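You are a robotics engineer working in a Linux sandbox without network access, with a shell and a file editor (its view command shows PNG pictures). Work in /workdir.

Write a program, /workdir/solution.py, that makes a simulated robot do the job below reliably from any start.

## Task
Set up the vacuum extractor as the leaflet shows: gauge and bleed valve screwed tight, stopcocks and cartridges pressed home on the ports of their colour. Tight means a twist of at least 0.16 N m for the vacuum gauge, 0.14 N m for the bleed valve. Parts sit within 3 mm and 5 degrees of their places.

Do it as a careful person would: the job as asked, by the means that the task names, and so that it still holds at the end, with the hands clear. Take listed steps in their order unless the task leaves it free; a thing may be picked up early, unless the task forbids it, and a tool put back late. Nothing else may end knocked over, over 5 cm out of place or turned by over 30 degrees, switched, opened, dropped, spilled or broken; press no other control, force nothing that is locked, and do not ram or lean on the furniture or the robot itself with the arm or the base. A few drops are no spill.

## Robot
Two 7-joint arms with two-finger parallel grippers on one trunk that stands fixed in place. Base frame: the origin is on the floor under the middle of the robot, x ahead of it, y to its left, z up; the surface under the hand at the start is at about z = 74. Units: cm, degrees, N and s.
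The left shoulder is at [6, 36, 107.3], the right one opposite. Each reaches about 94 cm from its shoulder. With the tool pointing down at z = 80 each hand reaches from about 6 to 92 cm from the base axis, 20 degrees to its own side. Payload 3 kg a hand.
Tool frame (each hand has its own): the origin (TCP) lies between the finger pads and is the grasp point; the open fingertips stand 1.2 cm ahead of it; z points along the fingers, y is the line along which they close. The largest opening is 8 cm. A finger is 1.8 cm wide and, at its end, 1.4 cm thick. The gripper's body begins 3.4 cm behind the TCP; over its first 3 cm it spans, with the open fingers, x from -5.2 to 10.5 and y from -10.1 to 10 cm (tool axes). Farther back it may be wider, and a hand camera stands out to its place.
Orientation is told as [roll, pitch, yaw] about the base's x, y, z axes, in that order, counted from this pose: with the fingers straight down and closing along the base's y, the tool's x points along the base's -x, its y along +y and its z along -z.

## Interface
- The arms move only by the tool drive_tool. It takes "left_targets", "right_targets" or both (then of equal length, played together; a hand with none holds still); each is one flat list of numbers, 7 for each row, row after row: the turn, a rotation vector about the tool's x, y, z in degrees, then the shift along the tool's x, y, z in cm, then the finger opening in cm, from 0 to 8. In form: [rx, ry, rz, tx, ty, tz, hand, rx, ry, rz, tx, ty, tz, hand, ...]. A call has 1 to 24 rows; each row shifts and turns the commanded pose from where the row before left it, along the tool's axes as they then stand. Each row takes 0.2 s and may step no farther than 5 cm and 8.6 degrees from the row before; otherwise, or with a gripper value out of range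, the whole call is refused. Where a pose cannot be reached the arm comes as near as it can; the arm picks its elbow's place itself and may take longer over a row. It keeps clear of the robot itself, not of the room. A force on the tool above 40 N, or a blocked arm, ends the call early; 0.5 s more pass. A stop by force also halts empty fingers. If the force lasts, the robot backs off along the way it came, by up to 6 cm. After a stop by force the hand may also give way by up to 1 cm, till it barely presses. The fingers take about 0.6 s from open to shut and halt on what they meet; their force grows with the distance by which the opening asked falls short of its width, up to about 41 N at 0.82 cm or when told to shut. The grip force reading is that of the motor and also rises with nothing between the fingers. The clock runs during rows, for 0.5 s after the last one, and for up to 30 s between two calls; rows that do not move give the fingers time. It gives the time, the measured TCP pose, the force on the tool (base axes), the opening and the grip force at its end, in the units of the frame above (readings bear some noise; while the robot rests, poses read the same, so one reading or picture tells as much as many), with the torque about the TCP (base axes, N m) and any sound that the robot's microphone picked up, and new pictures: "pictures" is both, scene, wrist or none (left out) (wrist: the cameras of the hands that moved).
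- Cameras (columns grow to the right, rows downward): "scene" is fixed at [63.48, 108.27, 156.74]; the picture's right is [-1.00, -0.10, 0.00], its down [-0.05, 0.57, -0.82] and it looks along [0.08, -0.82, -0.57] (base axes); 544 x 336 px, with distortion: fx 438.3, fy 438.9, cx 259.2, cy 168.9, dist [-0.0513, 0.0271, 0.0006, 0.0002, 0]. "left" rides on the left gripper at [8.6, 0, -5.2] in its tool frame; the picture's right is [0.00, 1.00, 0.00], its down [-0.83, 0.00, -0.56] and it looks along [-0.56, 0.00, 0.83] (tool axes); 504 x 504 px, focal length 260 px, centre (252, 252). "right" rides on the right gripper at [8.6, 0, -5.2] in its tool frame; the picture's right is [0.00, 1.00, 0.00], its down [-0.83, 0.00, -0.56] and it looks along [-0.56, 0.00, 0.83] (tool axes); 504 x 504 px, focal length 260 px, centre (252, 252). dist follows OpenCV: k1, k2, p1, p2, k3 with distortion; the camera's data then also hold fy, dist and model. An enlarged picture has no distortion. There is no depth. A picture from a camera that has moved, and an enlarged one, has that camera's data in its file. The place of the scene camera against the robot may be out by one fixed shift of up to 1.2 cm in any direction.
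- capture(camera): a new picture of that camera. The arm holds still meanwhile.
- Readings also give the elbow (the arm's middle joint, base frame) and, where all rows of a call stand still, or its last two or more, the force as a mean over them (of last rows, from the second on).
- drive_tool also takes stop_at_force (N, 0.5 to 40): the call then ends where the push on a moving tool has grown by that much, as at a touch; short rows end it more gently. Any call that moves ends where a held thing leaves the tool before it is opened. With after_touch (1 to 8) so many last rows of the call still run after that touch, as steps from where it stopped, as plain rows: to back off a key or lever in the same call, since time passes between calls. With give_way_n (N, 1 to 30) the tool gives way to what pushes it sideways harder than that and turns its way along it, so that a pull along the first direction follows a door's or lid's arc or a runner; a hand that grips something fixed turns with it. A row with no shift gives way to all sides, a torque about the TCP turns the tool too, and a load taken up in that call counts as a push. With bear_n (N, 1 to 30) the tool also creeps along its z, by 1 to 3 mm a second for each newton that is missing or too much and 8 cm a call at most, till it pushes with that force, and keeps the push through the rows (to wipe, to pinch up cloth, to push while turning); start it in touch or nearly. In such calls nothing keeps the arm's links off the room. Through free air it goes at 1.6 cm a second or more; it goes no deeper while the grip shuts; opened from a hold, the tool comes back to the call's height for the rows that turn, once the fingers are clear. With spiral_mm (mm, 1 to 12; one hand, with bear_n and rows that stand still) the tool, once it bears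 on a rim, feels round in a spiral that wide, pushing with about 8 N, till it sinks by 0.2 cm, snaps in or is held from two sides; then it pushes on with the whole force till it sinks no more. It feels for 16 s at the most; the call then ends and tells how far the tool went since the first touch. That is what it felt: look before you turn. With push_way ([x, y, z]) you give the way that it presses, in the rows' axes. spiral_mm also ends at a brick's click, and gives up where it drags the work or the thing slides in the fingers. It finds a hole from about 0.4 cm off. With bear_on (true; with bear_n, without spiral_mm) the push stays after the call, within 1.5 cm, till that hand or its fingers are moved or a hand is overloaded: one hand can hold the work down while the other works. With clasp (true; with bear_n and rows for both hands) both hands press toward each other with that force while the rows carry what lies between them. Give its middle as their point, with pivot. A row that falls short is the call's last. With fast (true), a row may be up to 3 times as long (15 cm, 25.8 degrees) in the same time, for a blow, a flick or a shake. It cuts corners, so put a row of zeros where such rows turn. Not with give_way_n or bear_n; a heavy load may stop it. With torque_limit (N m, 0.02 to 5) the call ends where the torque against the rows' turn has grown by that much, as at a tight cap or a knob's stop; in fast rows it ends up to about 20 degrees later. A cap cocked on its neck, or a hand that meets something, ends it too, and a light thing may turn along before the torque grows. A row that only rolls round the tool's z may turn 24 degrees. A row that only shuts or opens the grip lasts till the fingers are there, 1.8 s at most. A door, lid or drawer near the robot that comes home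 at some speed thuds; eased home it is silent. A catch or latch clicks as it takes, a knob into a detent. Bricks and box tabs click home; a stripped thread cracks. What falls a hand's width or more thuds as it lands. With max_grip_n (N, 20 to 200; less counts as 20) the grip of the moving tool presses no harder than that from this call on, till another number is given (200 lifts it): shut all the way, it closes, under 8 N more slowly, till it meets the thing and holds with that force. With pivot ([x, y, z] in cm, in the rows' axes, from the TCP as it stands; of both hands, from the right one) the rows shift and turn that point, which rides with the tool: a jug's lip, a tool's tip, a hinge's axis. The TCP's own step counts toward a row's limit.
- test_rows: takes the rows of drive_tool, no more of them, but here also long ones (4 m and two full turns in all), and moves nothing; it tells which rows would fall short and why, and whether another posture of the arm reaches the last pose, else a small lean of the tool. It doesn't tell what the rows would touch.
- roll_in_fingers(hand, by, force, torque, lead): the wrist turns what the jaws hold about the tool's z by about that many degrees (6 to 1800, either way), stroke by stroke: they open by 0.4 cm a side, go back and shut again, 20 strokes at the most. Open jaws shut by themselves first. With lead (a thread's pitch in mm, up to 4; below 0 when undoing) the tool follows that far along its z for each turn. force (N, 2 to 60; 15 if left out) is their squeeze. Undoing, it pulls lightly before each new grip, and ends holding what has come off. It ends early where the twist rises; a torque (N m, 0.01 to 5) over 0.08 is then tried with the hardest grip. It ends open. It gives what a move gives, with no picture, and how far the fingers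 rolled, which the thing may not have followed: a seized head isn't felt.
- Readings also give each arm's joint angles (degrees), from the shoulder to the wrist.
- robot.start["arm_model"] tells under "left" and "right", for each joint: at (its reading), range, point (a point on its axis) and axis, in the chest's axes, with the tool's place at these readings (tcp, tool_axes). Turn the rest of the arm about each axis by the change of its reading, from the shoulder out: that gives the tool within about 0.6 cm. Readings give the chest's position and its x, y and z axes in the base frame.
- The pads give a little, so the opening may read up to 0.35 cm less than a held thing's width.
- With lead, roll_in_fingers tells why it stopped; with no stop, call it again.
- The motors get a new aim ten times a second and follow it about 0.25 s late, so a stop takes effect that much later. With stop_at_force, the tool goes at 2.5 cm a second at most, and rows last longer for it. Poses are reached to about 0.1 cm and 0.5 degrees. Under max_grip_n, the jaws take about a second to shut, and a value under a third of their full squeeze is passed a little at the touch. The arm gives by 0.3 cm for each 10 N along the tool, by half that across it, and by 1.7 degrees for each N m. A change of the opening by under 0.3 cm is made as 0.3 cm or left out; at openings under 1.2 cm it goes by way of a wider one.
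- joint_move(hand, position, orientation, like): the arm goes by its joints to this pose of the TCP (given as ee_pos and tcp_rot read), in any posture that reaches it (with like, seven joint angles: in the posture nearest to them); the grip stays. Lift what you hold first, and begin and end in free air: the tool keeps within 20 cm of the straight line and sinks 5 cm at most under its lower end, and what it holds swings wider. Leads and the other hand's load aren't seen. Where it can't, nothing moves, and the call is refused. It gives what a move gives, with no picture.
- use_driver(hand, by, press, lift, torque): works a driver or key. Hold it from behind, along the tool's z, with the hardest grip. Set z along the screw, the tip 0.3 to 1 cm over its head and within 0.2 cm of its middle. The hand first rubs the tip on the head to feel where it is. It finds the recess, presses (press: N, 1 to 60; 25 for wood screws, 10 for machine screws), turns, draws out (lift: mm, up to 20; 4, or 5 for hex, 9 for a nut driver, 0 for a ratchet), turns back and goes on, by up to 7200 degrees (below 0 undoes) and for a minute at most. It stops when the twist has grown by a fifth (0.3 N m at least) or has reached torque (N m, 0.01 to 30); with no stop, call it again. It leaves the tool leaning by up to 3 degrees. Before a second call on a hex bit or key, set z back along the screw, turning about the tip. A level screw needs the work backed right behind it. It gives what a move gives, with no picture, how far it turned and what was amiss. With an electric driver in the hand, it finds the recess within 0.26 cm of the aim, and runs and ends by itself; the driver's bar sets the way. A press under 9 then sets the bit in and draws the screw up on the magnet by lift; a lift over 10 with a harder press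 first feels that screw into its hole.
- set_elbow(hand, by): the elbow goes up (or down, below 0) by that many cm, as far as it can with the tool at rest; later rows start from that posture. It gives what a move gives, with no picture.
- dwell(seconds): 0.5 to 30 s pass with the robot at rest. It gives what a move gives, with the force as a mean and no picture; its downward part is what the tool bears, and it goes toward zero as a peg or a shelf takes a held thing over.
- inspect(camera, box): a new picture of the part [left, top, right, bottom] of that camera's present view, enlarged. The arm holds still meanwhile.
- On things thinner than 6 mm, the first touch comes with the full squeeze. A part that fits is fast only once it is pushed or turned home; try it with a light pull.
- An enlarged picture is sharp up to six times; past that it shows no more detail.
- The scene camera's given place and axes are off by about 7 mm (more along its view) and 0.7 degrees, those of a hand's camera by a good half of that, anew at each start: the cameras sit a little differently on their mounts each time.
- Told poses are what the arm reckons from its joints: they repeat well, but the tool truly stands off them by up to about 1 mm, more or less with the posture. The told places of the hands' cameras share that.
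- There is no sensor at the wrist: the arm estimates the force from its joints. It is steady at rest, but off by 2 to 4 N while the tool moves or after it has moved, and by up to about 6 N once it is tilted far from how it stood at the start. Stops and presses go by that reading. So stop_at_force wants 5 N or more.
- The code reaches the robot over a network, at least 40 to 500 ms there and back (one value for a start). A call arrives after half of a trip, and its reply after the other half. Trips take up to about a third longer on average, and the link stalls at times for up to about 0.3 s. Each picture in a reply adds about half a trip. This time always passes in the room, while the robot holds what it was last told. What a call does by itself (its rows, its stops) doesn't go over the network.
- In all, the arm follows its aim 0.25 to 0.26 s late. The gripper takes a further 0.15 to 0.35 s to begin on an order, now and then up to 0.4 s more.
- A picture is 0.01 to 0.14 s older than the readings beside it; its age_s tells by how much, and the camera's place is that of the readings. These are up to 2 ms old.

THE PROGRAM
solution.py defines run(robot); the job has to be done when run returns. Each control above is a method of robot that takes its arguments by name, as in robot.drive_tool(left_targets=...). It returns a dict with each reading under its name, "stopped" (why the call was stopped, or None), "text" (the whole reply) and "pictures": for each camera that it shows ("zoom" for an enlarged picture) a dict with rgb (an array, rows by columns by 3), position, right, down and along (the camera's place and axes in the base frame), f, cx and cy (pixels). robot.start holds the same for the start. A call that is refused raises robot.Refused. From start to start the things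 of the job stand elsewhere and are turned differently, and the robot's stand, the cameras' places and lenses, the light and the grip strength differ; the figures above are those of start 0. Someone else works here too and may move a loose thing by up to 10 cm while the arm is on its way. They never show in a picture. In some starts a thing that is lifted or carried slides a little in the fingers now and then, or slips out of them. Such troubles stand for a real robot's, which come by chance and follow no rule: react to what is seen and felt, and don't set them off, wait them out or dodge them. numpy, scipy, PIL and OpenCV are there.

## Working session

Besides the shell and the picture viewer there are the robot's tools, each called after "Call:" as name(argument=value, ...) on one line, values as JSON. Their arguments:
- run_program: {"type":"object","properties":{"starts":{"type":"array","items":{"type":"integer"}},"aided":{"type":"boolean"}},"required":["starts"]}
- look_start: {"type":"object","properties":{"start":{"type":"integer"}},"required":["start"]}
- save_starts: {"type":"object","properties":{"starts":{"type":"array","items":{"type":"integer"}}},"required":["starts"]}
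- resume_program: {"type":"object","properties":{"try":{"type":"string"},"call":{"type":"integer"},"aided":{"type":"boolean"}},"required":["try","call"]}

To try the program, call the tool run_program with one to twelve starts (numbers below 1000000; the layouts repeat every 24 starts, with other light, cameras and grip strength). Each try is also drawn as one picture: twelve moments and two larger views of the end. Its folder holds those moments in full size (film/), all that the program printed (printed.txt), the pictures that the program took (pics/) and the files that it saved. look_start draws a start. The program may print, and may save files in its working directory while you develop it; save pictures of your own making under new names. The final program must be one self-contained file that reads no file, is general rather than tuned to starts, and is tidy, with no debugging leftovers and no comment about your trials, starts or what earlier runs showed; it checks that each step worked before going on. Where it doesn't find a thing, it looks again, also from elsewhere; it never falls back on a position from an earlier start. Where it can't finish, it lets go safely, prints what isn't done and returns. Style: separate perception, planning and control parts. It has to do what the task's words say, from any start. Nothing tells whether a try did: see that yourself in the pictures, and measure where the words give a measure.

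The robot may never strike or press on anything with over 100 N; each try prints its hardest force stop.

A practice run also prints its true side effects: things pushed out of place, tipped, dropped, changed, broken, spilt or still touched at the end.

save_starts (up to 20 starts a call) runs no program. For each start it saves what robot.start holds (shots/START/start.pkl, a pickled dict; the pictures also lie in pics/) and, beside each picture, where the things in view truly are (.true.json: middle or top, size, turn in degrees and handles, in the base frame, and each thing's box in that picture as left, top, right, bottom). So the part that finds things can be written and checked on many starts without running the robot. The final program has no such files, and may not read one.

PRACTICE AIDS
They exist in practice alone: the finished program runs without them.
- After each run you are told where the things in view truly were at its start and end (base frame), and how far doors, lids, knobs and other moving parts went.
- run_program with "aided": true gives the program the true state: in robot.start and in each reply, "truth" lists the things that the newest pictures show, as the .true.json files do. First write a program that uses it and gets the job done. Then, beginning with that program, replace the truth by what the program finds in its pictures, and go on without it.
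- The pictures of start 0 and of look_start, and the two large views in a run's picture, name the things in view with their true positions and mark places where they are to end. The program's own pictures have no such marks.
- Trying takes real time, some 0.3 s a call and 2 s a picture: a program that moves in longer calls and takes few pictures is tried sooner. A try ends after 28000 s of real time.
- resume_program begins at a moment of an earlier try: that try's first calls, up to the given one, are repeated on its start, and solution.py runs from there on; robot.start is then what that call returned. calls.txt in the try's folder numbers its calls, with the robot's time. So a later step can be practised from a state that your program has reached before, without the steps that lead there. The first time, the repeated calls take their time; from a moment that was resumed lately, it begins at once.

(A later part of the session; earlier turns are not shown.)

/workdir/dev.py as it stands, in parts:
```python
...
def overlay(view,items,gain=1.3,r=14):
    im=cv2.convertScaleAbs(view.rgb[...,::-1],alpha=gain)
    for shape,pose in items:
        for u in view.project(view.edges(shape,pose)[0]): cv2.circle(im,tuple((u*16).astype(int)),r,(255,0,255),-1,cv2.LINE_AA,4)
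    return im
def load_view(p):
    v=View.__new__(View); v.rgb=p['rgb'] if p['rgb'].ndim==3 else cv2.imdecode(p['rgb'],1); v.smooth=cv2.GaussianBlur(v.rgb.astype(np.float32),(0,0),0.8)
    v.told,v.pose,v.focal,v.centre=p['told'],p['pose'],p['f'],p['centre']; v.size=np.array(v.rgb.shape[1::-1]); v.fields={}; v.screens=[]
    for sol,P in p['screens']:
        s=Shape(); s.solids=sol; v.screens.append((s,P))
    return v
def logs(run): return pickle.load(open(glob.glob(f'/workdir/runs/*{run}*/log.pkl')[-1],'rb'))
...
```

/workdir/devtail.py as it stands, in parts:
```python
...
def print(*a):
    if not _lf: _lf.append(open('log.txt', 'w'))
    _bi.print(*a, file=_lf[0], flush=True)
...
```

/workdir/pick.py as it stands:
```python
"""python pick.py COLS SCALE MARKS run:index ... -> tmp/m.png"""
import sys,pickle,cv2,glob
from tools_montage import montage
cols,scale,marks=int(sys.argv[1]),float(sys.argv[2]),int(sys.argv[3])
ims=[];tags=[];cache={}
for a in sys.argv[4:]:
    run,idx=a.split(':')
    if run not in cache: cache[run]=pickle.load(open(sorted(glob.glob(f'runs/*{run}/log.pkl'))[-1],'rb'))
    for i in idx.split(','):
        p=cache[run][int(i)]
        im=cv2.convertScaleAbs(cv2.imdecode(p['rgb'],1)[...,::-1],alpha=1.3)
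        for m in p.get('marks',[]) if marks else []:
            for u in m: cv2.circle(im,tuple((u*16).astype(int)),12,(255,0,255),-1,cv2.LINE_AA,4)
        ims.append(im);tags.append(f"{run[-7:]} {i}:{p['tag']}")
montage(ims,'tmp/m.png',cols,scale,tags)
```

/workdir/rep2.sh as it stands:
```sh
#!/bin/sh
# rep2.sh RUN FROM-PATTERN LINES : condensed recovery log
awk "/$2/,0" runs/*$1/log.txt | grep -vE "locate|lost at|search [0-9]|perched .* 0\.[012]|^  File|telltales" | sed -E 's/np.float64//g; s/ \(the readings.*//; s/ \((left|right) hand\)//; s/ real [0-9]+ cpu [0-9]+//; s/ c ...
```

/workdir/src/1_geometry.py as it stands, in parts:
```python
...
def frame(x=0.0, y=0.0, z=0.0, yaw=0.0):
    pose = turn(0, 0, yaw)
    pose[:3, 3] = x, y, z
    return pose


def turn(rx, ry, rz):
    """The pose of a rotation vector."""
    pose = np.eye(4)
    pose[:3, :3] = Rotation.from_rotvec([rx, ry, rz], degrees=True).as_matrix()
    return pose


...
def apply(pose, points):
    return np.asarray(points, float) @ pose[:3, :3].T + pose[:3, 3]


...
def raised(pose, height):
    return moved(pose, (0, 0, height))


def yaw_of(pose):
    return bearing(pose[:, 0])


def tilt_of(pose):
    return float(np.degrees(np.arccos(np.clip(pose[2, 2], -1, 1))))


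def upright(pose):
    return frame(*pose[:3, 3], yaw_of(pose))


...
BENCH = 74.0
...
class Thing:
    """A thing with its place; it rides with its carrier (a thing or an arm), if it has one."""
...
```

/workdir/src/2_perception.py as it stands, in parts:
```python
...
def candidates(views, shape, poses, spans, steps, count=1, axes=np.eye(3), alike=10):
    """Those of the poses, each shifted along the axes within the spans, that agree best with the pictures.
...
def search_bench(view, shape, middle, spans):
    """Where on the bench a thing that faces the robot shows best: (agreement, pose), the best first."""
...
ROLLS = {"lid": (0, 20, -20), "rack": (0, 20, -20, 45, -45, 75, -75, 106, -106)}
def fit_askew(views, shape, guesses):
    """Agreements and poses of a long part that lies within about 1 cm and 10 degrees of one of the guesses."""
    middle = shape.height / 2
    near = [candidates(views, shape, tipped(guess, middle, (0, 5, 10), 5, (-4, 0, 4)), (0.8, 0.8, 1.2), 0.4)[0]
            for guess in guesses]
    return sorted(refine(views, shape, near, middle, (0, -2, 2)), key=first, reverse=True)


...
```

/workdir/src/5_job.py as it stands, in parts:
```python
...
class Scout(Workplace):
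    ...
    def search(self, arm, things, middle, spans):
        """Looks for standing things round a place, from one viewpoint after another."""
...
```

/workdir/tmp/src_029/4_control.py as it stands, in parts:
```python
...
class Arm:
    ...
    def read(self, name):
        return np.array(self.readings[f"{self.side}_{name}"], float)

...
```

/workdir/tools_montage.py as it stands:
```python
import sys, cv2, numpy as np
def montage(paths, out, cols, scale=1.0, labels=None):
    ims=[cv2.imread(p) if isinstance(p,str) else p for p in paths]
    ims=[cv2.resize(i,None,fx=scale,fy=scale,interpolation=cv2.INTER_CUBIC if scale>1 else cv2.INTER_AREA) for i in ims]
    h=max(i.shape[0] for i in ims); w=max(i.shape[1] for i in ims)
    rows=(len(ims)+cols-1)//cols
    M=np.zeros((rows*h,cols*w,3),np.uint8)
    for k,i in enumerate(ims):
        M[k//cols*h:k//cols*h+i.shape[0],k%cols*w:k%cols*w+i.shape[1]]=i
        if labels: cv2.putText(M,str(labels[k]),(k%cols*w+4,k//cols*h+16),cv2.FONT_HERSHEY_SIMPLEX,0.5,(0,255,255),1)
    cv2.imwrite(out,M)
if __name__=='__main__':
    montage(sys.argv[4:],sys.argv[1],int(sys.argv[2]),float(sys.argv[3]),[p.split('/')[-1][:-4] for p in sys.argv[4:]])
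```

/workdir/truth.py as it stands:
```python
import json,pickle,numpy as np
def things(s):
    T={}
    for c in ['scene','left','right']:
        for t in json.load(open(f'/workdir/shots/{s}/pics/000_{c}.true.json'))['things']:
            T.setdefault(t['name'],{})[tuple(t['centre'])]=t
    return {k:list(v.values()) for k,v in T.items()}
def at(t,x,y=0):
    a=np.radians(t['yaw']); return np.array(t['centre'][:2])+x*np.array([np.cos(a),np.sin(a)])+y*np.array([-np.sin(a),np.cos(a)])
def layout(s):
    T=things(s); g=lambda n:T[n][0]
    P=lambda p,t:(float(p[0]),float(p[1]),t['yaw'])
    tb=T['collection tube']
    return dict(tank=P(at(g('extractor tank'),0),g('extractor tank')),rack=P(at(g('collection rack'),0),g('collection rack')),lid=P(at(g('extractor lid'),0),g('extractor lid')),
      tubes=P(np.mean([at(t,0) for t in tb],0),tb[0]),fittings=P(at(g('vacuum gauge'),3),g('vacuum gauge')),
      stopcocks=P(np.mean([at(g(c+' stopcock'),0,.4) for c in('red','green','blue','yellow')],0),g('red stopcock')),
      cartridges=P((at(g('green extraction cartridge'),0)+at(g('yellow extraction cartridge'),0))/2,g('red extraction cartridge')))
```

```bash
cd /workdir; for s in 120 121 122 123 124 125 126 127 128 129; do echo "--- $s"; grep -hE "MODE|RESULT|FORCED|thud|FOUND|^the |^it |^no " runs/031_start$s/log.txt | sed -E 's/np.float64//g; s/ drive .*call/ call/; s/ truth $//' | cut -c1-130 | head -24; done
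```

```text
--- 120
MODE lg
    call 52 t 127.8 [63.23, -29.19, 92.0] [0.2, 0.1, 7.7] F [0.4, 2.1, 0.9] Tz -0.1 o 7.89 0.1  thud
!! FORCED SLIP lid (63.27 -29.15 87.28 | yaw -82.35 tilt 0.12)
the lid slipped in the fingers
  FOUND lid on None mid [ 63.2 -29.1  76.6] (63.20 -29.06 73.98 | dir -52 tilt 0.1)
RESULT ok lid slip
    call 95 t 265.6 [68.76, 28.03, 90.26] [0.0, 0.1, -61.5] F [-0.3, 0.6, -0.4] Tz -0.05 o 4.95 0.0  thud
!! FORCED SLIP gauge (68.82 28.00 87.21 | yaw -81.41 tilt 0.24)
the gauge slipped in the fingers
  FOUND gauge on None mid [63.3 40.4 75.5] (63.80 41.85 74.33 | dir -111 tilt 52.9)
the gauge is not in its place
  FOUND gauge on None mid [63.3 40.4 75.5] (63.82 41.88 74.33 | dir -111 tilt 53.4)
  FOUND gauge on None mid [60.9 -6.3 76.1] (62.80 -6.30 76.04 | dir 180 tilt 89.8)
the gauge is not in its place
  FOUND gauge on None mid [60.8 -6.3 76.1] (62.77 -6.29 76.06 | dir 180 tilt 89.9)
the gauge is not in its place
  FOUND gauge on None mid [60.9 -6.3 76. ] (62.78 -6.29 76.02 | dir 180 tilt 89.8)
it is not clear how the gauge lies in the fingers
it is not clear how the gauge lies in the fingers
  FOUND gauge on fitting holder mid [68.9 35.9 76.6] (68.91 35.91 74.67 | dir -103 tilt 1.0)
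the gauge stopped 0.8 cm short of its seat
the tank is not to be found
the tank is not to be found
the tank is not to be found
--- 121
MODE lg
RESULT ok rack 
!! FORCED SLIP lid (62.33 -6.06 87.17 | yaw -85.08 tilt 0.42)
    call 95 t 225.4 [62.3, -6.0, 91.78] [-0.1, 0.1, 4.6] F [-1.5, -1.2, -0.9] Tz 0.05 o 0.0 32.0  thud
the lid slipped in the fingers
  NOT FOUND lid on None mid [62.3 -6.1 89.7] (62.32 -6.12 87.14 | dir 67 tilt 0.2)
RESULT FAIL lid dy
--- 122
MODE rlg
    call 49 t 109.8 [60.5, 33.7, 96.6] [0.0, -0.3, 14.0] F [-1.4, -0.2, -0.3] Tz 0.02 o 2.36 0.1  thud
!! FORCED SLIP rack (60.43 33.71 87.20 | yaw -76.03 tilt 0.06)
the rack slipped in the fingers
  NOT FOUND rack on None mid [60.4 33.7 92.2] (60.37 33.67 87.19 | dir -1 tilt 0.1)
RESULT FAIL rack y
!! FORCED SLIP lid (66.66 -13.98 87.19 | yaw -100.29 tilt 0.13)
the lid slipped in the fingers
  FOUND lid on None mid [ 67.9 -17.   77.5] (68.64 -17.45 75.00 | dir 149 tilt 18.2)
RESULT ok lid slip
no room or reach to take the gauge
  FOUND gauge on fitting holder mid [70.  28.3 76.6] (70.00 28.26 74.68 | dir 12 tilt 0.9)
no room or reach to take the gauge
  FOUND gauge on fitting holder mid [70.  28.3 76.6] (70.00 28.25 74.70 | dir 45 tilt 1.0)
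no room or reach to take the gauge
  FOUND gauge on fitting holder mid [70.  28.3 76.6] (70.01 28.23 74.68 | dir 49 tilt 0.9)
no room or reach to take the gauge
  FOUND gauge on fitting holder mid [70.  28.3 76.6] (70.00 28.24 74.69 | dir 35 tilt 1.1)
no room or reach to take the gauge
  FOUND gauge on fitting holder mid [70.  28.3 76.6] (69.96 28.26 74.70 | dir 11 tilt 1.3)
no room or reach to take the gauge
RESULT FAIL gauge le "solution.py", line 2126, in _in
--- 123
MODE r
!! FORCED SLIP rack (66.90 24.88 87.25 | yaw -79.94 tilt 0.27)
the rack slipped in the fingers
  FOUND rack on None mid [64.2 31.2 81. ] (67.74 33.54 83.68 | dir -147 tilt 121.6)
the left hand met something on its way
  FOUND rack on None mid [64.1 31.8 81.1] (67.59 33.96 83.98 | dir -148 tilt 124.8)
the left hand met something on its way
  NOT FOUND rack on None mid [64.1 31.8 81.1] (67.59 33.96 83.98 | dir -148 tilt 124.8)
RESULT FAIL rack y
--- 124
MODE r
    call 49 t 114.0 [59.22, 29.47, 96.64] [-0.2, 0.2, 5.1] F [-0.7, -0.8, -0.7] Tz -0.04 o 2.32 0.0  thud
!! FORCED SLIP rack (59.28 29.52 87.26 | yaw -84.83 tilt 0.10)
the rack slipped in the fingers
  FOUND rack on None mid [58.4 29.4 79. ] (58.41 29.38 73.98 | dir 150 tilt 0.1)
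RESULT ok rack slip
--- 125
MODE lg
the fingers did not close on the tank as they should
    call 59 t 139.9 [65.66, -18.62, 91.89] [-0.1, 0.0, 1.6] F [0.1, -1.3, 1.7] Tz 0.12 o 7.87 0.1  thud
!! FORCED SLIP lid (65.67 -18.65 87.19 | yaw -88.04 tilt 0.30)
the lid slipped in the fingers
  FOUND lid on None mid [ 63.8 -23.7  76.6] (63.80 -23.71 74.02 | dir 13 tilt 0.2)
RESULT ok lid slip
!! FORCED SLIP gauge (73.81 37.25 87.17 | yaw -96.72 tilt 0.01)
the gauge slipped in the fingers
  FOUND gauge on fitting holder mid [73.9 37.2 76.6] (73.88 37.15 74.64 | dir 176 tilt 0.7)
RESULT ok gauge slip
    call 144 t 450.6 [70.8, 23.37, 92.12] [-0.1, 0.1, -25.8] F [0.3, 1.0, -1.1] Tz 0.13 o 3.49 0.2  thud
!! FORCED SLIP valve (70.85 23.38 88.92 | yaw -106.01 tilt 0.10)
the valve slipped in the fingers
  FOUND valve on None mid [71.8 26.3 75.8] (71.86 26.28 74.02 | dir 179 tilt 1.7)
  NOT FOUND valve on None mid [73.2 31.2 76.5] (73.15 31.20 74.63 | dir -57 tilt 0.2)
RESULT FAIL valve 
--- 126
MODE lg
!! FORCED SLIP lid (69.03 -3.47 87.29 | yaw -83.72 tilt 0.23)
the lid slipped in the fingers
  FOUND lid on None mid [66.9 -7.4 85.9] (66.92 -7.38 83.30 | dir -74 tilt 0.1)
RESULT ok lid slip
!! FORCED SLIP gauge (72.34 29.26 78.61 | yaw -91.69 tilt 0.02)
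the gauge slipped in the fingers
  FOUND gauge on fitting holder mid [72.3 29.3 76.6] (72.32 29.30 74.64 | dir -73 tilt 0.1)
RESULT ok gauge slip
!! FORCED SLIP valve (72.07 23.38 87.82 | yaw -91.76 tilt 0.28)
the valve slipped in the fingers
  FOUND valve on None mid [66.5 23.6 75.3] (68.33 23.50 75.22 | dir 178 tilt 88.7)
  FOUND valve on None mid [72.2 43.3 75.3] (72.01 41.50 75.29 | dir 83 tilt 89.9)
  FOUND valve on fitting holder mid [72.2 23.2 76.4] (72.15 23.25 74.58 | dir -21 tilt 0.6)
RESULT ok valve slip
--- 127
MODE rlg
!! FORCED SLIP rack (71.23 18.28 87.32 | yaw -77.82 tilt 0.16)
the rack slipped in the fingers
  FOUND rack on None mid [77.5 21.8 77.3] (73.70 18.54 77.39 | dir 41 tilt 91.6)
the fingers met the rack too early
  FOUND rack on None mid [77.5 21.8 77.3] (73.69 18.51 77.52 | dir 41 tilt 92.2)
the fingers did not close on the rack as they should
  FOUND rack on None mid [77.3 20.  76. ] (74.83 15.88 77.40 | dir 59 tilt 106.3)
the rack lies where no hand can take it
  FOUND rack on None mid [77.3 20.  76. ] (74.84 15.89 77.39 | dir 59 tilt 106.3)
the rack lies where no hand can take it
  FOUND rack on None mid [77.3 20.  76. ] (74.81 15.90 77.42 | dir 59 tilt 106.3)
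the rack lies where no hand can take it
RESULT FAIL rack ile "solution.py", line 2126, in _in
!! FORCED SLIP lid (68.63 -3.05 87.24 | yaw -77.74 tilt 0.24)
    call 132 t 525.7 [68.57, -2.98, 91.9] [0.0, 0.0, 12.2] F [-0.4, -0.5, -2.0] Tz -0.02 o 0.0 28.5  thud, thud
the lid slipped in the fingers
  NOT FOUND lid on None mid [68.6 -3.  89.9] (68.62 -2.99 87.25 | dir -153 tilt 0.4)
RESULT FAIL lid dy
--- 128
MODE lg
!! FORCED SLIP lid (69.62 -13.01 87.44 | yaw -94.31 tilt 0.30)
the lid slipped in the fingers
  FOUND lid on None mid [ 66.8 -18.1  81.7] (66.76 -16.90 79.41 | dir -90 tilt 27.6)
RESULT ok lid slip
    call 105 t 285.1 [69.65, 22.76, 90.34] [-0.1, -0.3, -68.9] F [-0.9, -0.5, 0.8] Tz -0.06 o 4.9 0.1  thud
!! FORCED SLIP gauge (69.75 22.79 87.20 | yaw -78.93 tilt 0.25)
the gauge slipped in the fingers
  FOUND gauge on None mid [70.3 26.5 75.9] (70.31 26.47 73.98 | dir 170 tilt 0.9)
  FOUND gauge on fitting holder mid [70.7 35.7 76.5] (70.74 35.65 74.62 | dir 176 tilt 0.6)
RESULT ok gauge slip
    call 184 t 570.9 [73.02, 27.4, 90.41] [0.0, 0.1, -46.0] F [1.3, -0.4, 1.8] Tz 0.09 o 3.49 0.1  thud
!! FORCED SLIP valve (73.01 27.45 87.18 | yaw -66.20 tilt 0.36)
the valve slipped in the fingers
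  FOUND valve on None mid [76.3 21.1 75.3] (76.88 19.38 75.29 | dir 110 tilt 89.7)
  FOUND valve on None mid [60.1 23.7 75.3] (61.80 24.35 75.25 | dir -161 tilt 89.3)
the valve stopped 0.9 cm short of its seat
  FOUND valve on fitting holder mid [72.8 30.  76.5] (72.80 29.96 74.65 | dir 44 tilt 1.0)
RESULT ok valve slip
--- 129
MODE lg
    call 50 t 122.2 [63.33, -14.81, 91.82] [-0.2, 0.4, 1.8] F [0.0, -0.5, -0.3] Tz 0.01 o 7.86 0.1  thud
!! FORCED SLIP lid (63.36 -14.81 87.19 | yaw -88.39 tilt 0.42)
the lid slipped in the fingers
  FOUND lid on None mid [ 61.  -18.7  76.6] (61.01 -18.73 73.99 | dir -118 tilt 0.1)
RESULT ok lid slip
    call 93 t 257.2 [66.42, 17.53, 93.6] [-0.1, -0.1, -52.8] F [1.8, -0.7, -1.4] Tz -0.15 o 4.89 0.1  thud
!! FORCED SLIP gauge (66.46 17.52 90.46 | yaw -82.65 tilt 0.16)
the gauge slipped in the fingers
  FOUND gauge on None mid [69.7 21.5 76. ] (67.78 21.46 76.01 | dir 2 tilt 89.8)
no clear patch for the gauge
no clear patch for the gauge
no clear patch for the gauge
no clear patch for the gauge
no clear patch for the gauge
RESULT FAIL gauge le "solution.py", line 2126, in _in
!! FORCED SLIP valve (67.18 28.12 78.67 | yaw -98.37 tilt 0.03)
the valve slipped in the fingers
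  FOUND valve on None mid [67.2 28.2 76.5] (67.23 28.11 74.66 | dir 96 tilt 1.8)
  FOUND valve on fitting holder mid [67.2 28.3 76.5] (67.22 28.26 74.66 | dir -44 tilt 0.3)
RESULT ok valve slip
```

```bash
cd /workdir && ./rep2.sh 031_start122 "== find rack" 12 220; echo; ./rep2.sh 031_start123 "== find rack" 24 200; echo; awk '/== valve/,0' runs/031_start125/log.txt | sed -E 's/np.float64//g; s/ change .*rot/ rot/' | cut -c1-170 | sed -n 8,48p
```

```text
== find rack call 54 t 119
  [12] askew [(0.6, [59.2, 33.5, 79.1], -76, 85), (0.55, [59.8, 32.8, 82.8], -82, 81)]
  [14] settle rack False (64.03 34.52 78.75 | dir -166 tilt 81.8) [(0.4, 82, (1.08)), (0.39, 110, (0.24)), (0.36, 81, (-2.42))]
  [18] askew [(0.56, [59.1, 34.6, 79.7], -76, 90), (0.56, [59.4, 33.1, 79.7], -76, 88)]
  [20] settle rack False (65.08 34.23 77.76 | dir -166 tilt 83.8) [(0.41, 84, (0.31)), (0.36, 80, (-0.94)), (0.35, 89, (0.17))]
  [24] askew [(0.49, [61.8, 36.8, 79.1], -80, 88), (0.48, [62.5, 31.6, 84.5], -78, 87)]
  [26] settle rack False (57.71 32.24 79.75 | dir 10 tilt 77.8) [(0.25, 78, (-0.65)), (0.24, 83, (2.24)), (0.2, 89, (0.41))]
  [30] askew [(0.51, [66.7, 33.1, 74.7], -40, 98), (0.49, [66.0, 30.7, 77.7], -35, 99)]
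  [32] settle rack False (63.36 29.83 74.49 | dir 48 tilt 106.5) [(0.14, 106, (-4.93)), (0.09, 101, (-2.68)), (0.08, 88, (-1.01))]
  NOT FOUND rack on None mid [60.4 33.7 92.2] (60.37 33.67 87.19 | dir -1 tilt 0.1) truth 
RESULT FAIL rack y
    self.find(part, seat)

== find rack call 54 t 134
  [12] askew [(0.65, [63.4, 30.9, 75.6], -57, 98), (0.59, [64.7, 30.8, 80.5], -57, 125)]
  [14] settle rack True (67.74 33.54 83.68 | dir -147 tilt 121.6) [(0.49, 122, (2.09)), (0.45, 104, (-2.17)), (0.36, 90, (-2.21))]
  FOUND rack on None mid [64.2 31.2 81. ] (67.74 33.54 83.68 | dir -147 tilt 121.6) truth 
  rescue left lean [ -1. -24.  -0.  34.] hold [-2.76 -0.43  8.82] axis in tool [0.98 0.09 0.2 ] 8.0 cpu 15
    drive {}  call 65 t 215.0 [59.71, 33.19, 83.78] [-12.8, -21.2, 36.1] F [-1.3, -1.8, 5.3] Tz -0.08 o 7.94 0.0 row 2: the force on the tool passed its limit at 44 N
the left hand met something on its way
== find rack call 66 t 216
  [18] askew [(0.62, [63.2, 30.8, 75.4], -58, 110), (0.62, [64.2, 31.7, 80.3], -58, 114)]
  [20] settle rack True (67.59 33.96 83.98 | dir -148 tilt 124.8) [(0.48, 120, (-2.58)), (0.45, 125, (2.48)), (0.34, 90, (-2.43))]
  FOUND rack on None mid [64.1 31.8 81.1] (67.59 33.96 83.98 | dir -148 tilt 124.8) truth 
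  rescue left lean [   8.  -39.    0. -168.] hold [-2.81 -0.41  9.16] axis in tool [-0.96  0.28 -0.06] 8.0 cpu 18
    drive {}  call 77 t 303.2 [59.92, 32.51, 83.3] [0.1, 39.9, -168.1] F [1.1, -0.2, -0.8] Tz -0.05 o 7.98 0.0 row 2: the force on the tool passed its limit at 40 N
the left hand met something on its way
== find rack call 78 t 305
  [24] askew [(0.64, [63.2, 32.7, 79.0], -58, 119), (0.63, [63.3, 31.0, 77.5], -58, 94)]
  [26] settle rack False (67.91 33.81 77.20 | dir -148 tilt 116.3) [(0.54, 116, (-1.85)), (0.4, 89, (-1.41)), (0.35, 106, (-0.27))]
  [30] askew [(0.55, [63.7, 30.0, 76.1], -59, 91), (0.53, [61.8, 33.2, 76.3], -59, 93)]
  [32] settle rack False (66.37 35.47 75.69 | dir -149 tilt 93.1) [(0.35, 93, (-2.06)), (0.33, 86, (-2.0)), (0.31, 110, (-0.69))]
  [36] askew [(0.39, [79.9, 32.8, 87.5], -125, 94), (0.37, [83.3, 43.3, 81.8], -128, 87)]
  [38] askew [(0.9, [75.0, 23.0, 91.7], -134, 60), (0.84, [74.4, 25.4, 88.7], -131, 61)]
  [40] settle rack False (78.13 22.10 86.93 | dir 147 tilt 60.2) [(0.07, 60, (1.76)), (0.07, 61, 3.0), (0.04, 61, (2.12))]
  NOT FOUND rack on None mid [64.1 31.8 81.1] (67.59 33.96 83.98 | dir -148 tilt 124.8) truth 
RESULT FAIL rack y

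== find valve call 149 t 460 real 986 cpu 146
  lost at (70.88 23.33 88.98 | yaw -106.11 tilt 0.19)
  [38] locate fitting holder 0.76 (73.50 34.13 74.00 | yaw -96.62 tilt 0.01) rot [ 0.    0.01 -0.11] 
  [39] perched valve 0.10 (72.85 30.76 73.99 | yaw -96.60 tilt 0.67) off [-0.3  -0.39 -0.61]
  [41] telltales valve [[72.2, 26.5, 75.0], [80.0, 23.5, 75.0], [78.2, 36.5, 75.0]]
  [42] settle valve True (71.86 26.28 74.02 | dir 179 tilt 1.7) [(0.49, 2, (0.0)), (0.45, 3, (-0.02)), (0.45, 3, (-0.02))]
  FOUND valve on None mid [71.8 26.3 75.8] (71.86 26.28 74.02 | dir 179 tilt 1.7) truth 
  rescue left lean [ 0.  0.  0. 36.] hold [0.01 0.   3.05] axis in tool [ 0.02  0.02 -1.  ] 3.25 cpu 5
  [44] measure valve 0.43 (71.82 26.26 74.02 | yaw 0.07 tilt 1.65) rot [-0.02  0.06 -0.03] 
    grasp valve o 2.5 call 169
  [45] measure_held valve 0.51 (71.79 26.28 77.96 | yaw 0.06 tilt 0.23) rot [-1.13  1.34  0.01] 
  [46] measure_held valve 0.43 (73.27 31.11 77.70 | yaw -56.46 tilt 0.60) rot [0.51 0.25 0.02] 
  [47] measure_seat fitting holder 0.83 (73.49 34.17 74.01 | yaw -96.62 tilt 0.01) rot [-0. -0. -0.] 
    drive {'stop_at_force': 6}  call 176 t 529.5 [73.01, 31.26, 77.63] [0.5, -0.3, -20.6] F [-0.3, 0.1, 0.2] Tz 0.01 o 2.5 33.0 row 4 (left hand): touch 
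    inserted fitting holder (-0.01 0.00 0.03 | yaw 0.17 tilt 0.20) lean 1 yaw -21 o 2.5
== find valve call 178 t 533 real 1132 cpu 169
  lost at (73.15 31.20 74.63 | yaw -56.45 tilt 0.21)
  [48] locate fitting holder 0.68 (73.46 34.15 74.00 | yaw -96.72 tilt 0.01) rot [ 0.  -0.  -0.1] 
  [49] perched valve 0.37 (73.10 31.14 74.60 | yaw -96.74 tilt 0.66) off [-0.02 -0.03  0.  ]
  [51] telltales valve [[72.0, 12.8, 75.0], [74.5, 10.2, 75.0], [64.5, 5.5, 75.0]]
  [52] settle valve False (70.21 12.49 76.69 | dir 48 tilt 90.1) [(0.21, 90, (-0.24)), (0.2, 90, (-0.28)), (0.2, 90, (-0.29))]
  [54] settle valve False (76.72 9.71 73.93 | dir 160 tilt 65.3) [(0.2, 65, (-0.49)), (0.2, 65, (-0.52)), (0.18, 90, (-0.28))]
  [56] settle valve False (61.33 6.37 73.94 | dir -20 tilt 67.3) [(0.19, 67, (-0.49)), (0.18, 68, (-0.5)), (0.15, 26, (-0.49))]
  [58] telltales valve [[72.0, 13.0, 75.0], [67.0, 14.8, 75.0], [72.9, 30.9, 75.7]]
  [59] settle valve False (66.32 13.09 75.28 | dir 68 tilt 109.5) [(0.16, 109, (-1.11)), (0.14, 167, (-0.49)), (0.14, 71, (-0.87))]
  [61] settle valve False (73.05 31.14 74.64 | dir -23 tilt 1.0) [(0.41, 1, (0.63)), (0.41, 1, (0.63)), (0.3, 13, (0.75))]
  [63] telltales valve [[82.0, 21.5, 75.0], [72.5, 29.2, 75.7], [80.1, 37.7, 77.8]]
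  [64] settle valve False (81.32 22.53 74.16 | dir -147 tilt 9.8) [(0.13, 10, (-1.11)), (0.12, 27, (-0.94)), (0.08, 82, (-1.5))]
  [66] settle valve False (73.08 26.12 76.96 | dir 100 tilt 91.1) [(0.1, 91, (1.65)), (0.09, 43, (2.24)), (0.09, 9, (0.99))]
  [68] settle valve False (79.20 34.82 79.24 | dir 74 tilt 90.1) [(0.26, 90, (-0.69)), (0.24, 90, (-0.78)), (0.23, 90, (-0.78))]
  [70] telltales valve [[74.0, 29.4, 75.7], [72.0, 37.2, 75.0], [71.5, 32.5, 75.0]]
  [71] settle valve False (74.67 37.57 76.95 | dir 173 tilt 120.4) [(0.22, 120, (0.03)), (0.21, 120, (0.56)), (0.17, 67, (-0.55))]
  [73] settle valve False (75.09 31.53 75.42 | dir 173 tilt 87.5) [(0.15, 87, (0.27)), (0.13, 171, (-0.05)), (0.11, 88, (1.26))]
  [75] telltales valve [[81.8, 21.8, 75.0], [79.8, 24.8, 75.0], [79.0, 30.5, 75.0]]
  [76] settle valve False (82.46 23.35 77.88 | dir -172 tilt 113.2) [(0.23, 113, (-0.95)), (0.19, 67, (-1.96)), (0.17, 79, (-1.9))]
  [78] settle valve False (82.45 31.14 75.80 | dir -173 tilt 80.1) [(0.19, 80, (-1.86)), (0.16, 72, (-1.81)), (0.16, 79, (-1.91))]
  [80] telltales valve [[81.5, 21.5, 75.0], [78.8, 32.4, 75.7], [68.3, 9.0, 88.4]]
  [81] settle valve False (82.46 34.23 76.97 | dir -172 tilt 99.3) [(0.28, 99, (-1.94)), (0.16, 72, (-1.77)), (0.14, 178, (-1.83))]
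  [83] settle valve False (65.52 7.12 87.53 | dir -20 tilt 38.0) [(0.16, 38, (0.17)), (0.14, 174, (-0.36)), (0.14, 174, (-0.41))]
  [85] telltales valve [[82.2, 21.8, 75.0], [68.8, 9.1, 88.4], [72.0, 29.0, 75.0]]
  [86] telltales valve [[62.5, -7.8, 89.1], [65.2, -7.2, 75.0], [62.7, -7.0, 87.0]]
```

```bash
cd /workdir && cat > tmp/t_long2.py <<'EOF'
from dev import *
import sys
def search_askew(views, part):
    shape, skin, guesses = part.shape, part.shape.skin(1.0), []
    for roll in ROLLS[part.kind]:
        poses = [upright(part.pose) @ turn(0, 0, yaw) @ turn(0, pitch, 0) @ turn(roll, 0, 0) @ frame(z=-shape.height / 2)
                 for yaw in range(-88, 89, 8) for pitch in (0, 10, -10, 20, -20, 32, -32)]
        poses = [raised(pose, BENCH + 6 - apply(pose, skin)[:, 2].min()) for pose in poses]
        guesses += candidates(views, shape, poses, (14, 14, 6), 1.2, 3, alike=25)
    t=time.time(); f=fit_askew(views, shape, guesses); print('   fit %.0fs'%(time.time()-t))
    return guesses, f
pl=lambda p,sh:'(%.1f %.1f %.1f yaw %.0f tilt %.0f)'%(*apply(p,(0,0,sh.height/2)),yaw_of(p),tilt_of(p))
cases=[('031_start122',(12,13),'rack',frame(60.4,33.7,87,-76)),('031_start123',(12,13),'rack',frame(66.9,24.9,87,-80)),('031_start122',(18,19),'rack',frame(60.4,33.7,87,-76)),('031_start123',(30,31),'rack',frame(66.9,24.9,87,-80))]
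ims=[]
for run,idx,kind,lost in cases[int(sys.argv[1])::2]:
    L=logs(run); views=[load_view(L[i]) for i in idx]; part=Thing(kind,lost); sh=part.shape; t=time.time()
    rough,fits=search_askew(views,part)
    print(run,[L[i]['tag'] for i in idx],'%.0fs'%(time.time()-t), ' '.join('%.2f%s'%(m,pl(p,sh)) for m,p in fits[:3]))
    t=time.time(); r=search_bench(views[0],sh,lost[:2,3],(18,18)); print('    bench %.0fs'%(time.time()-t),'%.2f'%r[0][0],pl(r[0][1],sh),flush=True)
    ims+=[overlay(v,[(sh,fits[0][1])],1.1,10) for v in views]
montage(ims,'tmp/m%s.png'%sys.argv[1],2,0.9,['']*4)
EOF
(OMP_NUM_THREADS=1 python -c "exec(open('tmp/t_long2.py').read())" 0 > tmp/o0.txt 2>&1 &
OMP_NUM_THREADS=1 python -c "exec(open('tmp/t_long2.py').read())" 1 > tmp/o1.txt 2>&1; wait); cat tmp/o0.txt tmp/o1.txt
grep -hE "settle [a-z ]+ (True|False)" runs/02[6-9]*/log.txt runs/03*/log.txt | sed -E 's/np.float64//g' | python -c "
import sys,re,collections
d=collections.defaultdict(list)
for l in sys.stdin:
    m=re.search(r'settle (?:\w+ )?(\w+) (True|False).*?\[\(([\d.]+), (\d+), \(?(-?[\d.]+)',l)
    if m: d[m[1],m[2]].append((float(m[3]),float(m[5])))
for k in sorted(d): print(k,' '.join('%.2f/%.1f'%x for x in sorted(d[k],reverse=k[1]=='False')[:14]))"
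grep -hE "\] perched" runs/02[6-9]*/log.txt runs/03*/log.txt | awk '{for(i=1;i<=NF;i++) if($i ~ /^-?0\.[0-9]+$/){print $(i-1), $i; break}}' | sort | awk '{a[$1]=a[$1]" "$2} END{for(k in a) print k, a[k]}'
```

```text
   fit 65s
031_start122 ['askew', 'askew'] 147s 0.87(60.8 34.0 78.9 yaw -76 tilt 0) 0.87(60.8 34.0 78.9 yaw -76 tilt 0) 0.87(60.8 34.0 78.9 yaw -76 tilt 0)
    bench 2s 0.89 (60.8 34.0 79.0 yaw -76 tilt 0)
   fit 67s
031_start122 ['askew', 'askew'] 154s 0.82(60.8 34.1 79.0 yaw -76 tilt 1) 0.59(61.2 33.1 80.5 yaw -76 tilt 3) 0.58(59.2 34.0 79.5 yaw -76 tilt 89)
    bench 3s 0.86 (60.7 34.0 79.0 yaw -76 tilt 0)
   fit 61s
031_start123 ['askew', 'askew'] 140s 0.77(62.3 30.0 80.2 yaw -56 tilt 41) 0.73(62.4 29.9 80.6 yaw -57 tilt 39) 0.65(63.4 30.9 75.6 yaw -57 tilt 98)
    bench 3s 0.40 (63.8 30.7 79.0 yaw -57 tilt 0)
   fit 65s
031_start123 ['askew', 'askew'] 147s 0.72(62.1 30.6 80.2 yaw -58 tilt 41) 0.72(62.1 30.6 80.2 yaw -58 tilt 41) 0.58(63.3 30.0 81.7 yaw -62 tilt 96)
    bench 3s 0.35 (64.8 30.8 79.0 yaw -59 tilt 0)
('cartridge', 'True') 0.68/0.1 0.68/0.1 0.69/0.0 0.69/0.1 0.69/0.1 0.69/0.1 0.70/0.1 0.71/-0.0 0.72/-0.1 0.72/-0.0 0.72/0.0 0.74/-0.0 0.75/-0.0 0.75/0.0
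('gauge', 'False') 0.42/0.1 0.41/-0.2 0.38/-0.2 0.38/-0.4 0.37/0.0 0.37/-0.3 0.36/-0.4 0.34/0.7 0.33/-0.5 0.32/0.2 0.31/-0.6 0.31/-0.8 0.30/2.1 0.30/-0.7
('gauge', 'True') 0.45/0.1 0.46/0.0 0.47/0.0 0.48/0.1 0.54/-0.2 0.62/-0.2 0.69/-0.1 0.79/-0.0
('lid', 'False') 0.18/-0.8 0.18/-2.0 0.12/-0.3 0.12/-0.6 0.11/-1.5 0.11/-1.6 0.10/-2.0 0.09/-1.4
('lid', 'True') 0.82/-0.1 0.86/-0.0 0.87/0.0 0.89/-0.0 0.90/-0.1 0.90/0.0 0.92/0.2
('rack', 'False') 0.54/-1.9 0.52/-3.5 0.48/-7.2 0.45/-9.8 0.43/-9.6 0.42/-6.1 0.41/0.3 0.40/1.1 0.38/-7.8 0.35/-2.1 0.32/-3.3 0.31/-4.2 0.30/-6.3 0.28/0.1
('rack', 'True') 0.48/-2.6 0.49/2.1 0.78/-0.5 0.80/-0.5 0.81/-0.4 0.83/-0.0 0.84/0.0 0.85/-0.1 0.85/-0.1 0.86/-0.0 0.87/-0.0 0.88/-0.0 0.88/-0.0 0.88/-0.0
('stopcock', 'True') 0.35/-0.1 0.38/-0.1 0.39/-0.4 0.40/-0.0 0.40/0.0 0.42/-0.0 0.43/-0.4 0.43/-0.1 0.43/-0.1 0.43/-0.0 0.43/0.0 0.43/-0.0 0.44/-0.1 0.44/-0.0
('tube', 'False') 0.40/2.5 0.40/-0.3 0.37/-0.5 0.37/-0.6 0.36/-0.3 0.35/2.3 0.35/-0.3 0.32/-0.8 0.31/1.8 0.29/-0.1 0.26/0.8 0.25/1.4 0.24/1.0 0.21/3.0
('tube', 'True') 0.57/-0.1 0.58/-0.2 0.61/-0.0 0.62/-0.0 0.63/-0.0 0.80/0.0
('valve', 'False') 0.59/-1.8 0.51/-0.8 0.42/-0.6 0.41/0.6 0.37/-0.7 0.36/-1.8 0.31/-0.4 0.30/-0.8 0.28/-1.9 0.26/0.6 0.26/-0.3 0.26/-0.5 0.26/-0.7 0.25/0.0
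('valve', 'True') 0.49/0.0 0.52/0.0 0.55/0.6 0.57/0.0 0.58/0.0 0.58/1.7 0.60/0.1 0.62/0.2
stopcock  0.01 0.06 0.06 0.07 0.08 0.08 0.08 0.09 0.09 0.09 0.09 0.12 0.12 0.12 0.13 0.13 0.14 0.14 0.15 0.17 0.17 0.17 0.18 0.19 0.19 0.19 0.19 0.19 0.20 0.52 0.54 0.54 0.62 0.63 0.67 0.69 0.69 0.70 0.70 0.70 0.72 0.74 0.75 0.76 0.76 0.77 0.78 0.79 0.79 0.80 0.80 0.80 0.80 0.80 0.83
gauge  0.10 0.12 0.13 0.15 0.22 0.60 0.64 0.64 0.65 0.67 0.68 0.69 0.72 0.73 0.74 0.84
lid  0.06 0.11 0.14
cartridge  0.04 0.06 0.08 0.11 0.12 0.59 0.76 0.85 0.90 0.91
tube  0.16 0.17 0.71 0.72 0.73 0.73 0.74 0.75 0.76 0.79
valve  0.02 0.08 0.09 0.10 0.13 0.17 0.37 0.41 0.43 0.45 0.46 0.47
rack  0.12 0.21
```

```bash
cd /workdir && ./rep2.sh 031_start120 "== gauge" 90 190
```

```text
== gauge call 85 t 246
  [25] measure gauge 0.73 (68.83 35.81 74.63 | yaw -77.81 tilt 0.04) rot [ 0.02 -0.05 -0.  ] 
    grasp gauge o 3.96 call 93
    drive {}  call 95 t 265.6 [68.76, 28.03, 90.26] [0.0, 0.1, -61.5] F [-0.3, 0.6, -0.4] Tz -0.05 o 4.95 0.0  thud
!! FORCED SLIP gauge (68.82 28.00 87.21 | yaw -81.41 tilt 0.24)
the gauge slipped in the fingers
== find gauge call 100 t 276
  [30] settle gauge False (59.17 22.68 75.33 | dir -90 tilt 81.5) [(0.38, 82, (-0.38)), (0.37, 82, (-0.36)), (0.28, 81, (-0.19))]
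  [32] settle gauge False (69.93 12.39 85.80 | dir 90 tilt 90.0) [(0.37, 90, (-0.33)), (0.35, 90, (-0.29)), (0.33, 90, (-0.73))]
  [34] settle gauge False (57.51 16.90 76.21 | dir 91 tilt 94.0) [(0.38, 94, (-0.17)), (0.38, 94, (-0.17)), (0.36, 96, (-0.28))]
  [37] settle gauge False (56.76 37.64 76.31 | dir 91 tilt 89.0) [(0.37, 89, (0.01)), (0.37, 89, (-0.12)), (0.35, 89, (-0.19))]
  [39] settle gauge False (78.16 25.08 77.89 | dir 149 tilt 114.1) [(0.22, 114, (-0.03)), (0.21, 114, (-0.04)), (0.18, 104, (-0.6))]
  [42] settle gauge False (66.02 30.90 75.01 | dir -179 tilt 73.2) [(0.24, 73, (-0.37)), (0.23, 73, (1.59)), (0.22, 73, (1.33))]
  [45] settle gauge True (63.80 41.85 74.33 | dir -111 tilt 52.9) [(0.54, 53, (-0.17)), (0.51, 53, (-0.17)), (0.39, 125, (-0.15))]
  FOUND gauge on None mid [63.3 40.4 75.5] (63.80 41.85 74.33 | dir -111 tilt 52.9) truth 
  rescue left lean [ -14.    5.    0. -111.] hold [0.06 0.18 2.93] axis in tool [-0.93  0.   -0.38] 4.75 cpu 1
  [47] measure gauge 0.27 (63.83 41.90 74.33 | yaw -8.97 tilt 52.86) rot [-0.08  0.02 -0.07] 
the gauge is not in its place
== find gauge call 156 t 510
  [52] settle gauge False (56.97 37.64 76.00 | dir 91 tilt 88.9) [(0.41, 89, (-0.17)), (0.38, 89, (-0.21)), (0.35, 89, (-0.16))]
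  [54] settle gauge False (59.20 22.69 75.28 | dir -89 tilt 81.7) [(0.36, 82, (-0.43)), (0.28, 82, (-0.15)), (0.2, 49, (-0.5))]
  [56] settle gauge True (63.82 41.88 74.33 | dir -111 tilt 53.4) [(0.62, 53, (-0.19)), (0.61, 53, (-0.19)), (0.41, 126, (-0.16))]
  FOUND gauge on None mid [63.3 40.4 75.5] (63.82 41.88 74.33 | dir -111 tilt 53.4) truth 
  rescue left lean [-14.   5.   0.  69.] hold [0.06 0.18 2.92] axis in tool [ 0.93  0.   -0.37] 4.75 cpu 1
  [58] measure gauge 0.76 (63.87 41.92 74.34 | yaw -9.12 tilt 53.41) rot [-0.01 -0.   -0.11] 
    grasp gauge o 3.91 call 189
  [59] measure_held gauge 0.95 (63.79 41.90 78.41 | yaw -8.56 tilt 53.79) rot [ 0.92 -0.37 -0.42] 
  lay left [60.  -6.  76.2] [  0. -22.   0.   0.] (62.88 -5.97 76.06 | dir 180 tilt 90.8) cpu 1
    drive {'stop_at_force': 6}  call 195 t 652.4 [59.97, -6.0, 76.16] [0.0, -22.3, 0.0] F [0.1, 0.5, 0.8] Tz -0.18 o 3.91 23.4 row 7: touch 
== find gauge call 197 t 656
  [61] settle gauge False (62.81 -6.27 76.04 | dir 180 tilt 89.9) [(0.42, 90, (0.05)), (0.42, 90, (0.05)), (0.3, 88, (0.36))]
  [63] settle gauge False (94.20 -15.37 74.86 | dir -98 tilt 92.8) [(0.27, 93, (-1.32)), (0.26, 80, (-0.2)), (0.25, 93, (-1.36))]
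  [65] settle gauge False (53.67 20.87 75.98 | dir 0 tilt 38.5) [(0.34, 38, (0.73)), (0.33, 95, (0.59)), (0.31, 45, (-0.19))]
  [68] settle gauge False (69.28 4.94 89.89 | dir -180 tilt 74.1) [(0.28, 74, (1.17)), (0.27, 112, (1.68)), (0.25, 74, (1.55))]
  [71] settle gauge False (68.99 -8.12 87.59 | dir 0 tilt 93.4) [(0.31, 93, (-0.75)), (0.31, 93, (-0.75)), (0.3, 87, (-0.35))]
  [73] settle gauge False (67.65 -6.09 88.19 | dir -88 tilt 82.3) [(0.31, 82, (-0.57)), (0.3, 97, (-0.76)), (0.29, 94, (-0.67))]
  [76] settle gauge False (68.04 15.37 91.20 | dir -180 tilt 90.8) [(0.3, 91, (2.07)), (0.3, 72, (2.09)), (0.28, 91, (1.6))]
  [78] settle gauge False (68.66 17.54 89.52 | dir -90 tilt 102.1) [(0.32, 102, (0.25)), (0.31, 102, (0.19)), (0.29, 102, (0.17))]
  [80] settle gauge False (68.49 11.93 88.48 | dir 90 tilt 77.9) [(0.33, 78, (-0.49)), (0.25, 102, (0.14)), (0.22, 78, (0.06))]
  [83] settle gauge False (93.35 -14.95 75.54 | dir -97 tilt 15.6) [(0.28, 16, (1.41)), (0.26, 83, (1.04)), (0.24, 48, (1.03))]
  [86] settle gauge False (69.00 -8.12 87.58 | dir 0 tilt 92.8) [(0.3, 93, (-0.74)), (0.3, 93, (1.99)), (0.3, 93, (-0.74))]
  [90] settle gauge True (62.80 -6.30 76.04 | dir 180 tilt 89.8) [(0.48, 90, (0.06)), (0.48, 90, (0.06)), (0.43, 91, (-0.05))]
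  FOUND gauge on None mid [60.9 -6.3 76.1] (62.80 -6.30 76.04 | dir 180 tilt 89.8) truth 
  rescue left lean [  -0.  -52.   -0. -180.] hold [ 0.12 -0.    3.01] axis in tool [-0.61 -0.   -0.79] 4.75 cpu 1
  [92] measure gauge 0.26 (62.76 -6.24 76.04 | yaw 6.45 tilt 89.82) rot [-0.   -0.04  0.55] 
the gauge is not in its place
== find gauge call 285 t 1049
    !short 1.84 cm 14.8 deg [ 70.   8. 109.] [ 0. 15.  0.  0.] margin 1.5 time: 1057.4 left_ee_pos: [69.0, 6.92, 107.9] left_tcp_rot: [-2.2, 9.3, -14.0] left_ft_force: [0.8, 0.1, 1.2] left_w
  [94] settle gauge True (62.77 -6.29 76.06 | dir 180 tilt 89.9) [(0.45, 90, (0.08)), (0.45, 90, (0.07)), (0.33, 89, (0.22))]
  FOUND gauge on None mid [60.8 -6.3 76.1] (62.77 -6.29 76.06 | dir 180 tilt 89.9) truth 
  rescue left lean [  -0.  -52.   -0. -180.] hold [ 0.12 -0.    3.01] axis in tool [-0.61  0.   -0.79] 4.75 cpu 1
  [96] measure gauge 0.22 (62.76 -6.23 76.06 | yaw 0.21 tilt 89.94) rot [ 0.   -0.08  1.28] 
the gauge is not in its place
== find gauge call 297 t 1093
    !short 1.69 cm 15.0 deg [ 70.   8. 109.] [ 0. 15.  0.  0.] margin 1.5 time: 1100.4 left_ee_pos: [69.19, 7.03, 107.88] left_tcp_rot: [-2.5, 9.2, -14.2] left_ft_force: [-0.2, -0.4, 1.0] le
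  [98] settle gauge True (62.78 -6.29 76.02 | dir 180 tilt 89.8) [(0.47, 90, (0.04)), (0.46, 90, (0.03)), (0.31, 80, (-0.16))]
  FOUND gauge on None mid [60.9 -6.3 76. ] (62.78 -6.29 76.02 | dir 180 tilt 89.8) truth 
  rescue left lean [  -0.  -52.   -0. -180.] hold [ 0.12 -0.    3.01] axis in tool [-0.61 -0.   -0.79] 4.75 cpu 0
  [100] measure gauge 0.31 (62.73 -6.23 76.02 | yaw 0.23 tilt 89.81) rot [ 0.   -0.04  0.38] 
    grasp gauge o 3.91 call 311
  [101] measure_held gauge 0.37 (62.31 -6.19 78.22 | yaw 0.18 tilt 79.59) rot [ -0.16 -10.22   0.07] 
  [102] measure_held gauge 0.29 (68.92 35.78 77.59 | yaw 62.56 tilt 0.31) rot [-0.  0. -0.] 
it is not clear how the gauge lies in the fingers
  [103] measure_held gauge 0.28 (68.87 35.78 77.66 | yaw 62.47 tilt 0.42) rot [0. 0. 0.] 
it is not clear how the gauge lies in the fingers
  [104] measure_held gauge 0.38 (69.68 37.30 77.40 | yaw 62.29 tilt 10.13) rot [-0.36 10.22  0.53] 
  [105] measure_seat fitting holder 0.88 (69.48 32.86 74.07 | yaw -77.40 tilt 0.01) rot [ 0.    0.   -0.02] 
    drive {'stop_at_force': 6}  call 325 t 1166.7 [69.06, 36.01, 77.8] [-1.0, -37.1, -116.8] F [1.0, 0.6, 0.6] Tz -0.12 o 3.91 22.9 row 4: touch 
    inserted fitting holder (0.11 -0.02 0.02 | yaw -0.06 tilt 0.42) lean 37 yaw -117 o 3.91
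== find gauge call 327 t 1170
  FOUND gauge on fitting holder mid [68.9 35.9 76.6] (68.91 35.91 74.67 | dir -103 tilt 1.0) truth 
  [110] measure gauge 0.76 (68.91 35.95 74.70 | yaw -78.14 tilt 0.77) rot [-0.08 -0.22 -0.01] 
    grasp gauge o 3.96 call 343
  [112] measure_held gauge 0.67 (68.37 12.34 90.56 | yaw -89.43 tilt 0.89) rot [ 0.82 -0.28 -0.  ] 
  [113] measure_seat lid 0.85 (68.47 1.97 83.32 | yaw -89.82 tilt 0.06) rot [-0. -0. -0.] 
    drive {'stop_at_force': 6}  call 350 t 1213.6 [68.49, 12.47, 91.32] [0.7, 0.5, -70.1] F [0.1, -0.1, -2.9] Tz -0.21 o 3.96 23.3 row 4: touch 
    inserted lid (0.06 -0.12 2.09 | yaw -0.12 tilt 0.23) lean 1 yaw -70 o 3.96
the gauge stopped 0.8 cm short of its seat
    !short 0.33 cm 3.4 deg [ 66.4   6.  109. ] [ 0. 15.  0.  0.] margin 3.9 time: 1222.3 left_ee_pos: [66.44, 6.33, 109.04] left_tcp_rot: [-0.9, 14.6, -3.5] left_ft_force: [1.3, -0.6, -1.9] 
the tank is not to be found
    !short 0.43 cm 3.0 deg [ 66.4   6.  109. ] [ 0. 15.  0.  0.] margin 3.9 time: 1257.2 left_ee_pos: [66.52, 6.39, 109.12] left_tcp_rot: [-0.8, 14.4, -3.0] left_ft_force: [-0.3, -0.2, 0.0] 
the tank is not to be found
    !short 0.48 cm 4.1 deg [ 66.4   6.  109. ] [ 0. 15.  0.  0.] margin 3.9 time: 1289.6 left_ee_pos: [66.56, 6.45, 109.05] left_tcp_rot: [-0.9, 14.0, -4.1] left_ft_force: [0.5, 0.3, -1.1] l
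the tank is not to be found
the gauge does not go in
  [129] measure_held gauge 0.28 (68.93 35.79 77.61 | yaw -78.14 tilt 0.15) rot [ 0. -0. -0.] 
it is not clear how the gauge lies in the fingers
  [130] measure_held gauge 0.34 (68.42 36.50 77.75 | yaw -78.98 tilt 16.80) rot [-0.75 16.93  0.38] 
  [131] measure_seat fitting holder 0.76 (69.44 32.90 74.08 | yaw -78.04 tilt 0.02) rot [-0.  -0.   0.1] 
    drive {'stop_at_force': 6}  call 397 t 1332.4 [68.97, 35.86, 78.84] [0.1, -16.7, -57.9] F [0.9, -0.3, 0.6] Tz -0.13 o 3.89 22.9 row 3: touch 
```

```bash
cd /workdir && awk '/stopped 0.8 cm short/,0' runs/031_start120/log.txt | sed -E 's/np.float64//g; s/ change .*rot/ rot/' | cut -c1-140 | head -12; python pick.py 4 0.6 1 031_start120:47,61,92,102,104,112,113,114,115,116,117,119
```

```text
the gauge stopped 0.8 cm short of its seat
  [114] locate tank 0.38 (68.44 1.98 74.04 | yaw -89.39 tilt 0.01) rot [ 0.05 -0.02  0.42] 
    !short 0.33 cm 3.4 deg [ 66.4   6.  109. ] [ 0. 15.  0.  0.] margin 3.9 time: 1222.3 left_ee_pos: [66.44, 6.33, 109.04] left_tcp_rot: [-
  [115] search 0.25 (73.02 13.62 74.09 | yaw -92.73 tilt 0.03) next 0.23
  [116] search 0.32 (70.47 1.20 74.02 | yaw -50.94 tilt 0.01) next 0.29
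  [117] search 0.29 (70.45 12.08 74.02 | yaw -147.35 tilt 0.01) next 0.29
  [118] search 0.23 (56.17 3.89 73.94 | yaw -31.33 tilt 0.00) next 0.18
the tank is not to be found
  [119] locate tank 0.09 (68.45 1.92 74.00 | yaw -89.39 tilt 0.02) rot [ 0.03 -0.03  0.42] 
    !short 0.43 cm 3.0 deg [ 66.4   6.  109. ] [ 0. 15.  0.  0.] margin 3.9 time: 1257.2 left_ee_pos: [66.52, 6.39, 109.12] left_tcp_rot: [-
  [120] search 0.30 (55.95 6.25 73.88 | yaw -137.80 tilt 0.01) next 0.26
  [121] search 0.38 (68.05 -3.60 74.02 | yaw -85.53 tilt 0.01) next 0.28
```

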